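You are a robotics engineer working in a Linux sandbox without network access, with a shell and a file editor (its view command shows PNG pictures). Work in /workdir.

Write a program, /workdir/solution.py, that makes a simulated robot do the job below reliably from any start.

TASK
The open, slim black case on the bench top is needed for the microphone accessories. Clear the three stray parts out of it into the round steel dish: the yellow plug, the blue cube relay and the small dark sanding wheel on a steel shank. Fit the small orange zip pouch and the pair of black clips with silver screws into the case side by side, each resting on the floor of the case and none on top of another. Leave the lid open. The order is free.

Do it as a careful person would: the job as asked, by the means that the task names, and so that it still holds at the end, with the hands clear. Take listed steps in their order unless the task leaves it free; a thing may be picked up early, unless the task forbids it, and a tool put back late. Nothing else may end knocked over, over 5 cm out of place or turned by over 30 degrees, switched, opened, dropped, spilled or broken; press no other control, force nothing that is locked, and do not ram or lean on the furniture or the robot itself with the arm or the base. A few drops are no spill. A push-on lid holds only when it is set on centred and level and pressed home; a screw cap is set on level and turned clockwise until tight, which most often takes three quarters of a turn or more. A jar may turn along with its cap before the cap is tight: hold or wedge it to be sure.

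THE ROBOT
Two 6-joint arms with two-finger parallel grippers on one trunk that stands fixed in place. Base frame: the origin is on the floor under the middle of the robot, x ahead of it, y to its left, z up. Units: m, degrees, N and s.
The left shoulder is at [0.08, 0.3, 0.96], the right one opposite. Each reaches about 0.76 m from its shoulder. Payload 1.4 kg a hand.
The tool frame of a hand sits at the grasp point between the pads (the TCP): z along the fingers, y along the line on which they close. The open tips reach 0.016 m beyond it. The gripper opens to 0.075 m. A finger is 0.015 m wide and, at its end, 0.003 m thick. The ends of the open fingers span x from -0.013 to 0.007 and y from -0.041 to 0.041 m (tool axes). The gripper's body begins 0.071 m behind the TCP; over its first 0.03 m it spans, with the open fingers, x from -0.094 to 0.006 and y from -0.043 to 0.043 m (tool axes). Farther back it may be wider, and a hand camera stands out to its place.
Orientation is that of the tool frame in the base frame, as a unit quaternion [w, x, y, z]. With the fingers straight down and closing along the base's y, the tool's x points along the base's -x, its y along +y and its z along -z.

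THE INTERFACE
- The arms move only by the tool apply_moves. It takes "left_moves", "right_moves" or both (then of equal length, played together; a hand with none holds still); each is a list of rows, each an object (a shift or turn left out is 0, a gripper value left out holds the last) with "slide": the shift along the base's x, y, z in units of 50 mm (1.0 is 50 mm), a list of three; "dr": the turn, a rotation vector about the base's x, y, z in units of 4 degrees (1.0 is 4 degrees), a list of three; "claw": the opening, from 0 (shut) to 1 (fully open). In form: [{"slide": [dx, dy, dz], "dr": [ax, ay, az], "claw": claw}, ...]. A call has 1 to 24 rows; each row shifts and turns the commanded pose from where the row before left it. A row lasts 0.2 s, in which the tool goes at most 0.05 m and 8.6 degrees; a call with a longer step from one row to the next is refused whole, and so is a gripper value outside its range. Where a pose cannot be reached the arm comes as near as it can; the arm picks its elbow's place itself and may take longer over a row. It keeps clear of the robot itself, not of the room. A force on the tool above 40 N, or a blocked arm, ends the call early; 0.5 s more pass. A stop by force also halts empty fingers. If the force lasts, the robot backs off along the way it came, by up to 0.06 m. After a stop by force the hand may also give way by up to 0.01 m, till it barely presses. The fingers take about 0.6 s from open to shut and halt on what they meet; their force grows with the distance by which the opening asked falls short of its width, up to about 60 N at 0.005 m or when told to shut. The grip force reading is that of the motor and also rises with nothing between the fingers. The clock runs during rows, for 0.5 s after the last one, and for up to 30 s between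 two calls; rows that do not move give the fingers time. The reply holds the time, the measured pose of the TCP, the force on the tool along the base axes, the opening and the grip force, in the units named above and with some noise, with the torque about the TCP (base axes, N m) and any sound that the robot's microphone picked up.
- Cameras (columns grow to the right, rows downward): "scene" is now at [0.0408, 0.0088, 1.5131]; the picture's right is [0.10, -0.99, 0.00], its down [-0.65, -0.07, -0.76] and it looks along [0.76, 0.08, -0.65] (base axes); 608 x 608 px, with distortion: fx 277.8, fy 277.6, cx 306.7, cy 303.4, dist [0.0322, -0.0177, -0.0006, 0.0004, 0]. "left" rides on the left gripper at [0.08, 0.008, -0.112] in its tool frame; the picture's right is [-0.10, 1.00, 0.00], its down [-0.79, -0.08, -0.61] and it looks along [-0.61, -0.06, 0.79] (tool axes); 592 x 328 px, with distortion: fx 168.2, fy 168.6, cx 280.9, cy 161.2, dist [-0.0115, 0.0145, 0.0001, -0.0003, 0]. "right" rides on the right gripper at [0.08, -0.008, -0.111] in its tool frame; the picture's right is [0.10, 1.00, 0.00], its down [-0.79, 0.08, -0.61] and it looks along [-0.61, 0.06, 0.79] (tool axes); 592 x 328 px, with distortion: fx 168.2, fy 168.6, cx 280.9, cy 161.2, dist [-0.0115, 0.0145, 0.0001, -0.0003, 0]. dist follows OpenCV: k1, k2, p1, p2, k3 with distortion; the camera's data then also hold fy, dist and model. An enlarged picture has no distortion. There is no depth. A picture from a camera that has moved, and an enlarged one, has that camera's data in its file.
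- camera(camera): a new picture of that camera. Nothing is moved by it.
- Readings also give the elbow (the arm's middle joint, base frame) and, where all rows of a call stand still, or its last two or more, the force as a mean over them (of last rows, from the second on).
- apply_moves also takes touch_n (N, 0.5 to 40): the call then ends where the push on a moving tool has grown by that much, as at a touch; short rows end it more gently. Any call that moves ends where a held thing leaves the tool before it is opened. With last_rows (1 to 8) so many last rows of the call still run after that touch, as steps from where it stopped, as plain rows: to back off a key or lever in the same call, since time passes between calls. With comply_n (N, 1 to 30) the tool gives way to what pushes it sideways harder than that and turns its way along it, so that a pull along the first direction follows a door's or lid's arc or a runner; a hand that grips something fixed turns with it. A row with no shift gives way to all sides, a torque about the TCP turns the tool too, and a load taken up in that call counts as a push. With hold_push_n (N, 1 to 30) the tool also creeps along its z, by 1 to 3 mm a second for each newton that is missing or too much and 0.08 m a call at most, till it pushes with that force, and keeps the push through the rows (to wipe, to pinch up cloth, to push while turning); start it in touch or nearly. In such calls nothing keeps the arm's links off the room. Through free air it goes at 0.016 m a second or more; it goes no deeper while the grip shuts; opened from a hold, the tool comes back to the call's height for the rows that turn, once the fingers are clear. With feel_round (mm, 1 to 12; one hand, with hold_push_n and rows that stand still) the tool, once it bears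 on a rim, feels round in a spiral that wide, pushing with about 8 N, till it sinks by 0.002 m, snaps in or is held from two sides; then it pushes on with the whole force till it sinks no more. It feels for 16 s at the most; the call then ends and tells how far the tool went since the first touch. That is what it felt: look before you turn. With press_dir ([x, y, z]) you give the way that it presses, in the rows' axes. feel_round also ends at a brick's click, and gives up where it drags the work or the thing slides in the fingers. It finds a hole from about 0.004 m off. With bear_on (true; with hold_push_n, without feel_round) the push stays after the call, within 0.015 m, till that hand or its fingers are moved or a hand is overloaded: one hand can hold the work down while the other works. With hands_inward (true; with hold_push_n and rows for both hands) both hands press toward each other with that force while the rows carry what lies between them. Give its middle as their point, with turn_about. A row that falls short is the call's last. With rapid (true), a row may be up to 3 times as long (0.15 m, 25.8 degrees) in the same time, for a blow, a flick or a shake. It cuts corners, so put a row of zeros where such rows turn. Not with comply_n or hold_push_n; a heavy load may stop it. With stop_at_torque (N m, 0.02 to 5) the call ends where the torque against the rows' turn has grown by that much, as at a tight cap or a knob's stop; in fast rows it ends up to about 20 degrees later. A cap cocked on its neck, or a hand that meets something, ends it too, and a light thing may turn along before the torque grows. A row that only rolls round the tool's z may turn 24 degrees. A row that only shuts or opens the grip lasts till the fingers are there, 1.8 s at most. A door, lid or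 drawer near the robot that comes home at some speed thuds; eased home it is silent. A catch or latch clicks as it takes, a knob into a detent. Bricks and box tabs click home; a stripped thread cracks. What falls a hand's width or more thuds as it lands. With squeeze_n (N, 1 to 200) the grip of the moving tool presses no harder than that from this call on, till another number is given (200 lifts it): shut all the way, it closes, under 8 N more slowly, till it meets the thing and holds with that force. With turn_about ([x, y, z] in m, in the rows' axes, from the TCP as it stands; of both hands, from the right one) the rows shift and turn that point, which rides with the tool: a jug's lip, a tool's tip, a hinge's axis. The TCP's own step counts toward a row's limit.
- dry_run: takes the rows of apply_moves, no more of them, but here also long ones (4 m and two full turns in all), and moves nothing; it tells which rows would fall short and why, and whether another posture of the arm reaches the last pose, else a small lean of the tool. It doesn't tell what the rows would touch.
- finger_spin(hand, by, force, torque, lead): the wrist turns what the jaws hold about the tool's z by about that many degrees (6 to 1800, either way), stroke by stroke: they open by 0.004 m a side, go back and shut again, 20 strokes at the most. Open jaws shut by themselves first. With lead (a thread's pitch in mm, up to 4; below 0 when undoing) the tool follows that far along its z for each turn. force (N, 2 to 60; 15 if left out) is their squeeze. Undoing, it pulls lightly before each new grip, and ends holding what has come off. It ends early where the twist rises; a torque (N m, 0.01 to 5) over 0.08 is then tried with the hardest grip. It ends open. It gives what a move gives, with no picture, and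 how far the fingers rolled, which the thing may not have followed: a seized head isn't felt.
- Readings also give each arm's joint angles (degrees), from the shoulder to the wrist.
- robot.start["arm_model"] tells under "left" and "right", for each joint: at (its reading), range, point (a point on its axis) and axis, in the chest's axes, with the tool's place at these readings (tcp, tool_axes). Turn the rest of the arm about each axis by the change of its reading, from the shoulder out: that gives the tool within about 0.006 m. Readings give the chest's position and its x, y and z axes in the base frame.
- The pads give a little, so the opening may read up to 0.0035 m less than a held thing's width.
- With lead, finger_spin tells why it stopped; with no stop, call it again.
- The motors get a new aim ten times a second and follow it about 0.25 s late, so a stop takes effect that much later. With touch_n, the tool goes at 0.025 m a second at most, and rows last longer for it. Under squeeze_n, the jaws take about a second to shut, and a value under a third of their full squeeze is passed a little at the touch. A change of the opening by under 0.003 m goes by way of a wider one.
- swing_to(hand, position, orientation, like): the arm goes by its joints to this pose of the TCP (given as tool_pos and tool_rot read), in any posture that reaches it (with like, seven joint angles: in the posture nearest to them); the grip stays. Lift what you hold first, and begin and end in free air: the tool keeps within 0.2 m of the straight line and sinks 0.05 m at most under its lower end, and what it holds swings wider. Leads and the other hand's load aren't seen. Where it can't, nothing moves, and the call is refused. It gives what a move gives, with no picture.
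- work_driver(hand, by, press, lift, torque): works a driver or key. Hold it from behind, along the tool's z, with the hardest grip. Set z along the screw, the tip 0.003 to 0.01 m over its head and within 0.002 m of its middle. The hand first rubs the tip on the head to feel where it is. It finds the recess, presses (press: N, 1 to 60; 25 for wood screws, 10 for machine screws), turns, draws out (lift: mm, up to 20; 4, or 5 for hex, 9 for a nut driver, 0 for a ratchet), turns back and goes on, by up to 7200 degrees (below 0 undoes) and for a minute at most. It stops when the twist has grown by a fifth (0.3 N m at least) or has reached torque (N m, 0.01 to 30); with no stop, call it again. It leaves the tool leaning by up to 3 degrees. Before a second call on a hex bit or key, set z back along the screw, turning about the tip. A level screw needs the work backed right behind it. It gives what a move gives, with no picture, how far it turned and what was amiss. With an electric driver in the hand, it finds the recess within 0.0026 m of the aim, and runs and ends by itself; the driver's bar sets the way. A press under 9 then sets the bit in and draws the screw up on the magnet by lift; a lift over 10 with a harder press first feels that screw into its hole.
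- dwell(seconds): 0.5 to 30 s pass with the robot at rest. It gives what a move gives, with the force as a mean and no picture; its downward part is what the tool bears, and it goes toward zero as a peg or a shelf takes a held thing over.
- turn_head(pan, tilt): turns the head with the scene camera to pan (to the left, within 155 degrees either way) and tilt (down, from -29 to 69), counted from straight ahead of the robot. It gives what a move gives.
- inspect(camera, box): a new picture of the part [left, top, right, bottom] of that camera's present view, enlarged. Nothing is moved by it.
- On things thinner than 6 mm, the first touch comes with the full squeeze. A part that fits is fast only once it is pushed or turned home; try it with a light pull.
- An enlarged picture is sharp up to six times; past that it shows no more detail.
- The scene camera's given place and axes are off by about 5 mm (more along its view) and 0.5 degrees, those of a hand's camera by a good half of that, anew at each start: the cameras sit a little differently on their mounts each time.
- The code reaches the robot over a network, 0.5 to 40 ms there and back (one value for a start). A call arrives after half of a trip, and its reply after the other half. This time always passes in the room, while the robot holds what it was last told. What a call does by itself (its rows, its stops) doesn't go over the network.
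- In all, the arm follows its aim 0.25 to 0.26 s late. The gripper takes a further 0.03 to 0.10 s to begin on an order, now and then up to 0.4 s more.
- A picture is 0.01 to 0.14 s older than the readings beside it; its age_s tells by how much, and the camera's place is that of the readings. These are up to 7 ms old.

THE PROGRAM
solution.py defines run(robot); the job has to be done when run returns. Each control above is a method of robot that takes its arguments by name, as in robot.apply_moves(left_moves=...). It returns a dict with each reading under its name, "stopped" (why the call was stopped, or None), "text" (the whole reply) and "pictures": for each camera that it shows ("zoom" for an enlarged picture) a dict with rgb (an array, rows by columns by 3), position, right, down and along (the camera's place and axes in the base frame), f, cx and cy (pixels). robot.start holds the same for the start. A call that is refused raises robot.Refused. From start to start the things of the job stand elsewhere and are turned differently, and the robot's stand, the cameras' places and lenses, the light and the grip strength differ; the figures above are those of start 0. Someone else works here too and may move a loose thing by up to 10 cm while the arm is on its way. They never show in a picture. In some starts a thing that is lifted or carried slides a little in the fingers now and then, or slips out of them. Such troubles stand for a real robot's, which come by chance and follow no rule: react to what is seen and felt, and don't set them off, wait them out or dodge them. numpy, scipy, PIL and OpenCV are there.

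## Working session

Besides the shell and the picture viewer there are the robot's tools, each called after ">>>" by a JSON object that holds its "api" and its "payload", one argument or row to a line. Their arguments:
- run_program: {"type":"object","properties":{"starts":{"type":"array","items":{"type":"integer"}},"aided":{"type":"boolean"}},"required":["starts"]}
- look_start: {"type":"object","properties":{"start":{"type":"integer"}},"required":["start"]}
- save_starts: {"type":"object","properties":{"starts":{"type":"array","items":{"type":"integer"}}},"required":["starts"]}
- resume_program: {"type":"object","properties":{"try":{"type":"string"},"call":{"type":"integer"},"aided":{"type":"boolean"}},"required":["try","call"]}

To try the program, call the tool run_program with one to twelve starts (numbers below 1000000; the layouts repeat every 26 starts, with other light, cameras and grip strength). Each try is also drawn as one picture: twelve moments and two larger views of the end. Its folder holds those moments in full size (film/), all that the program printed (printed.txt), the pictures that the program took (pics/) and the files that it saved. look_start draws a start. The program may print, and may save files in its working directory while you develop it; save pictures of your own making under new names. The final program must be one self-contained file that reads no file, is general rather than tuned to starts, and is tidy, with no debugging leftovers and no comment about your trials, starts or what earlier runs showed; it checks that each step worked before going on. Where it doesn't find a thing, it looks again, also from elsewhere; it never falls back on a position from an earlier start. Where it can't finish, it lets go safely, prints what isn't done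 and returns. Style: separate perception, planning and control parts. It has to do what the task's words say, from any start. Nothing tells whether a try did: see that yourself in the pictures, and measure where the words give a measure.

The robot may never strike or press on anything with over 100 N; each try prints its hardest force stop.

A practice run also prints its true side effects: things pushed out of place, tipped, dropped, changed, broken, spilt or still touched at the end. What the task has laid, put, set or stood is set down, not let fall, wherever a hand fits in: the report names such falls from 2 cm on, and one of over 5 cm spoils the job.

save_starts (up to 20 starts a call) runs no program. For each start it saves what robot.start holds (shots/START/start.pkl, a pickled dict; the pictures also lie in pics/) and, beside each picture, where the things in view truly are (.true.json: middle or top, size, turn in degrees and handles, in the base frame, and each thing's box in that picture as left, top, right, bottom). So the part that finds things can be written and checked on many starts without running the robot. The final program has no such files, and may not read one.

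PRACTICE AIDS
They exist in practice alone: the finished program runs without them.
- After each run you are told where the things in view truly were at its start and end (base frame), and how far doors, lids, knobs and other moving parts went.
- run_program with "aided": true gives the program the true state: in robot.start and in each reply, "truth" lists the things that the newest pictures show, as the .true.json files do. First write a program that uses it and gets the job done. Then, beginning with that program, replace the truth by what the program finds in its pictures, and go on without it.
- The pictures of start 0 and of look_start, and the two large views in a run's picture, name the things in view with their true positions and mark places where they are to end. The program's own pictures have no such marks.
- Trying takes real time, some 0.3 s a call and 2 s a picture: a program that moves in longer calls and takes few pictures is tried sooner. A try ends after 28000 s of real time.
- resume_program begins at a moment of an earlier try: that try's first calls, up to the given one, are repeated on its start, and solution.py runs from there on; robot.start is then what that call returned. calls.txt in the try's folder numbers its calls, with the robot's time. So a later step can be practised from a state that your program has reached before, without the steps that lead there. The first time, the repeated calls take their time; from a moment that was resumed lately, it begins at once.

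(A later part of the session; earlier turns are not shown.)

View /workdir/v/a.png

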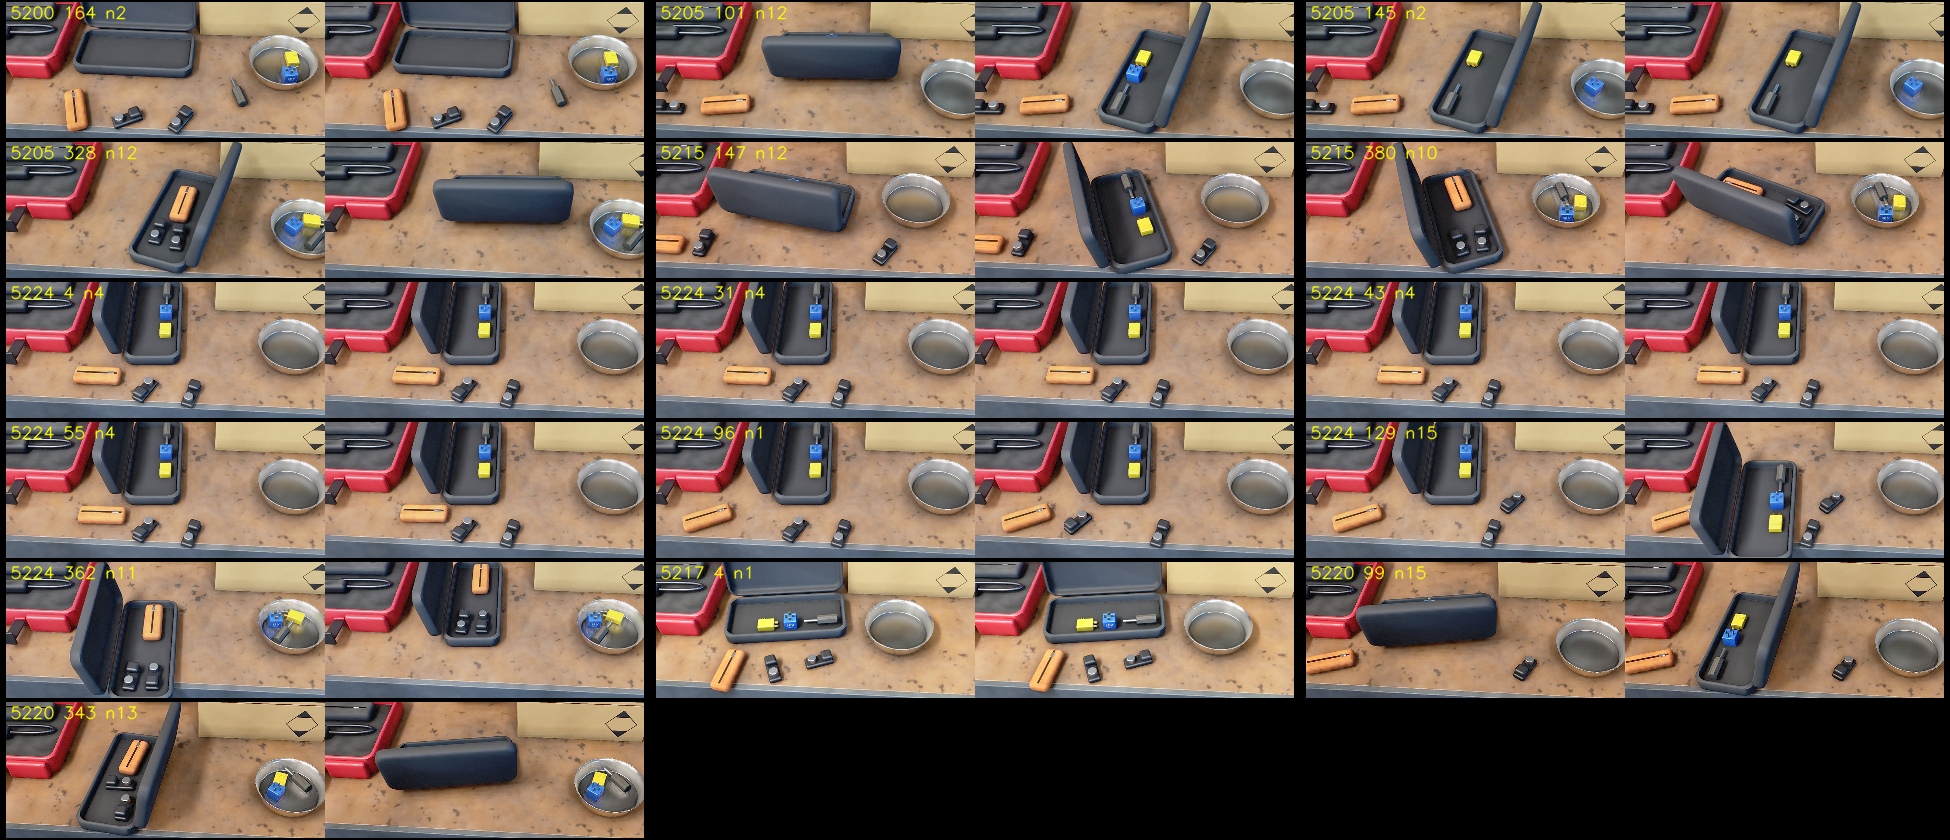

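View /workdir/v/b.png

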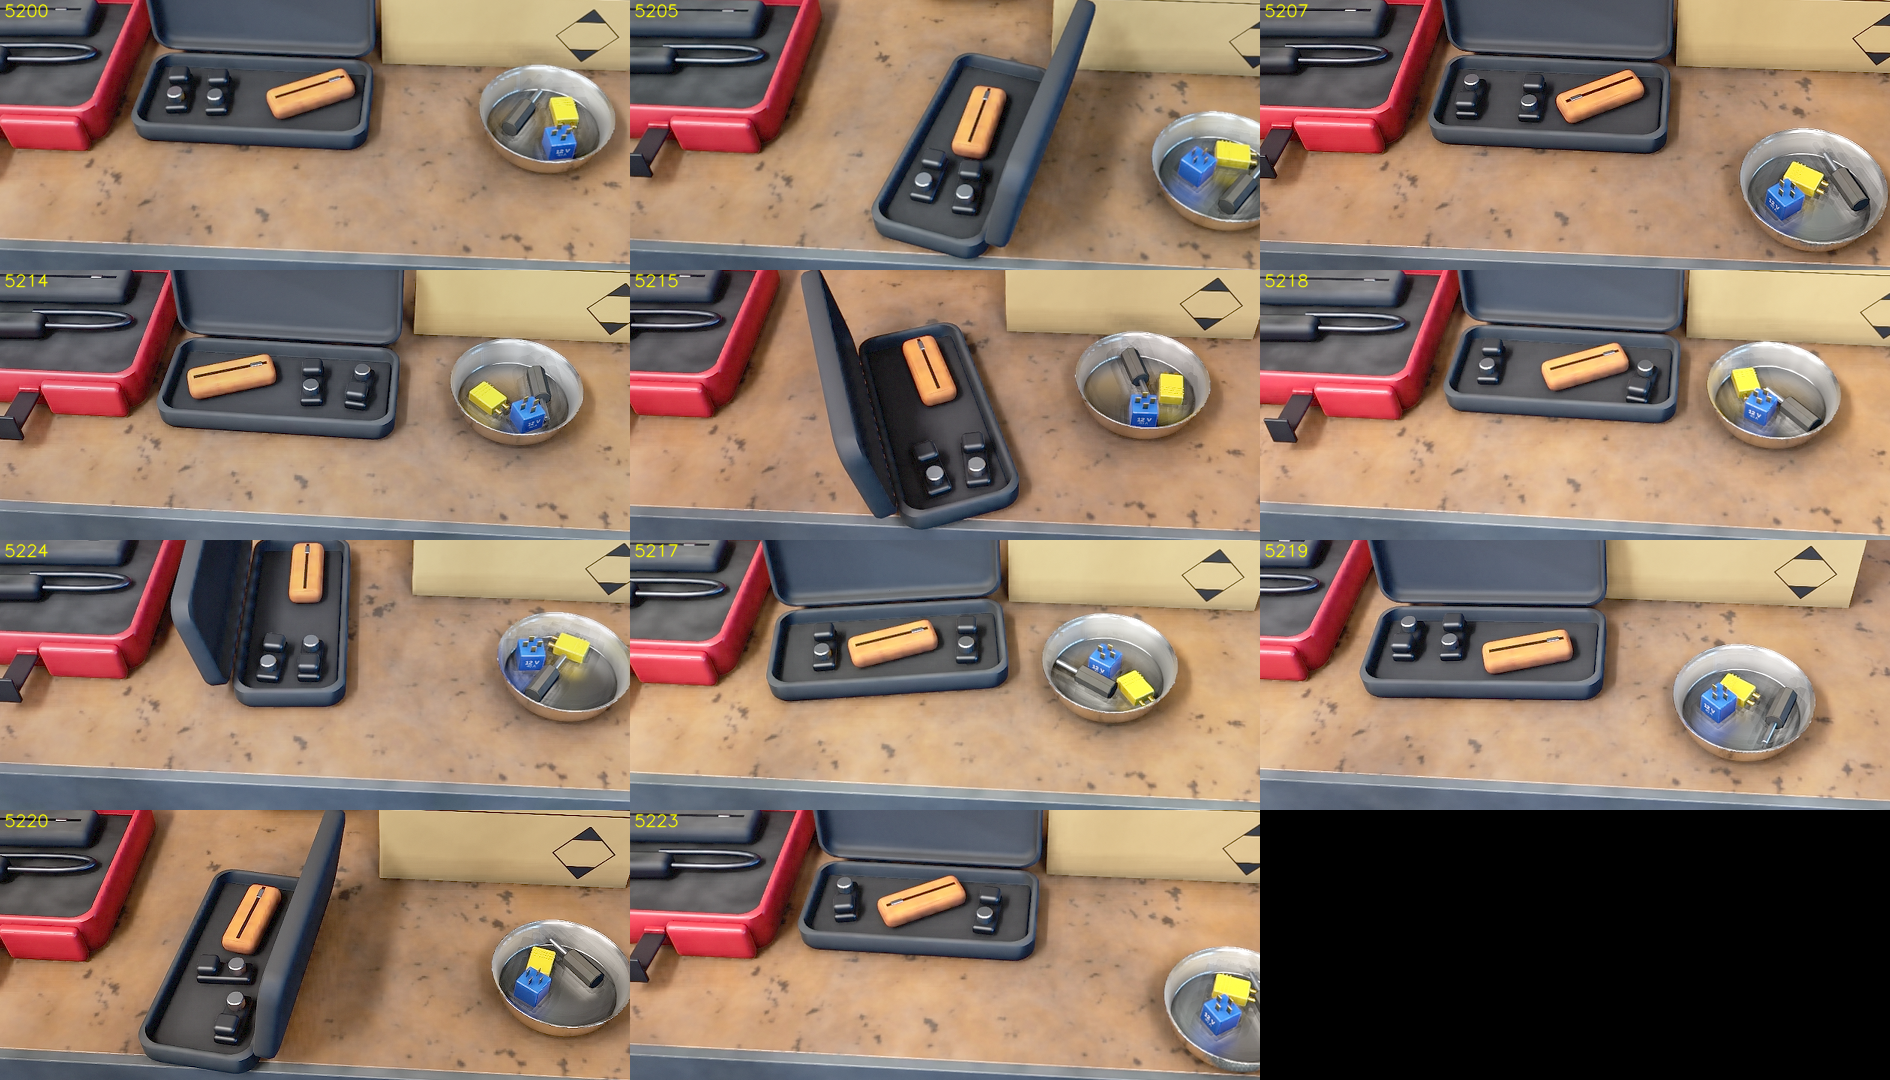

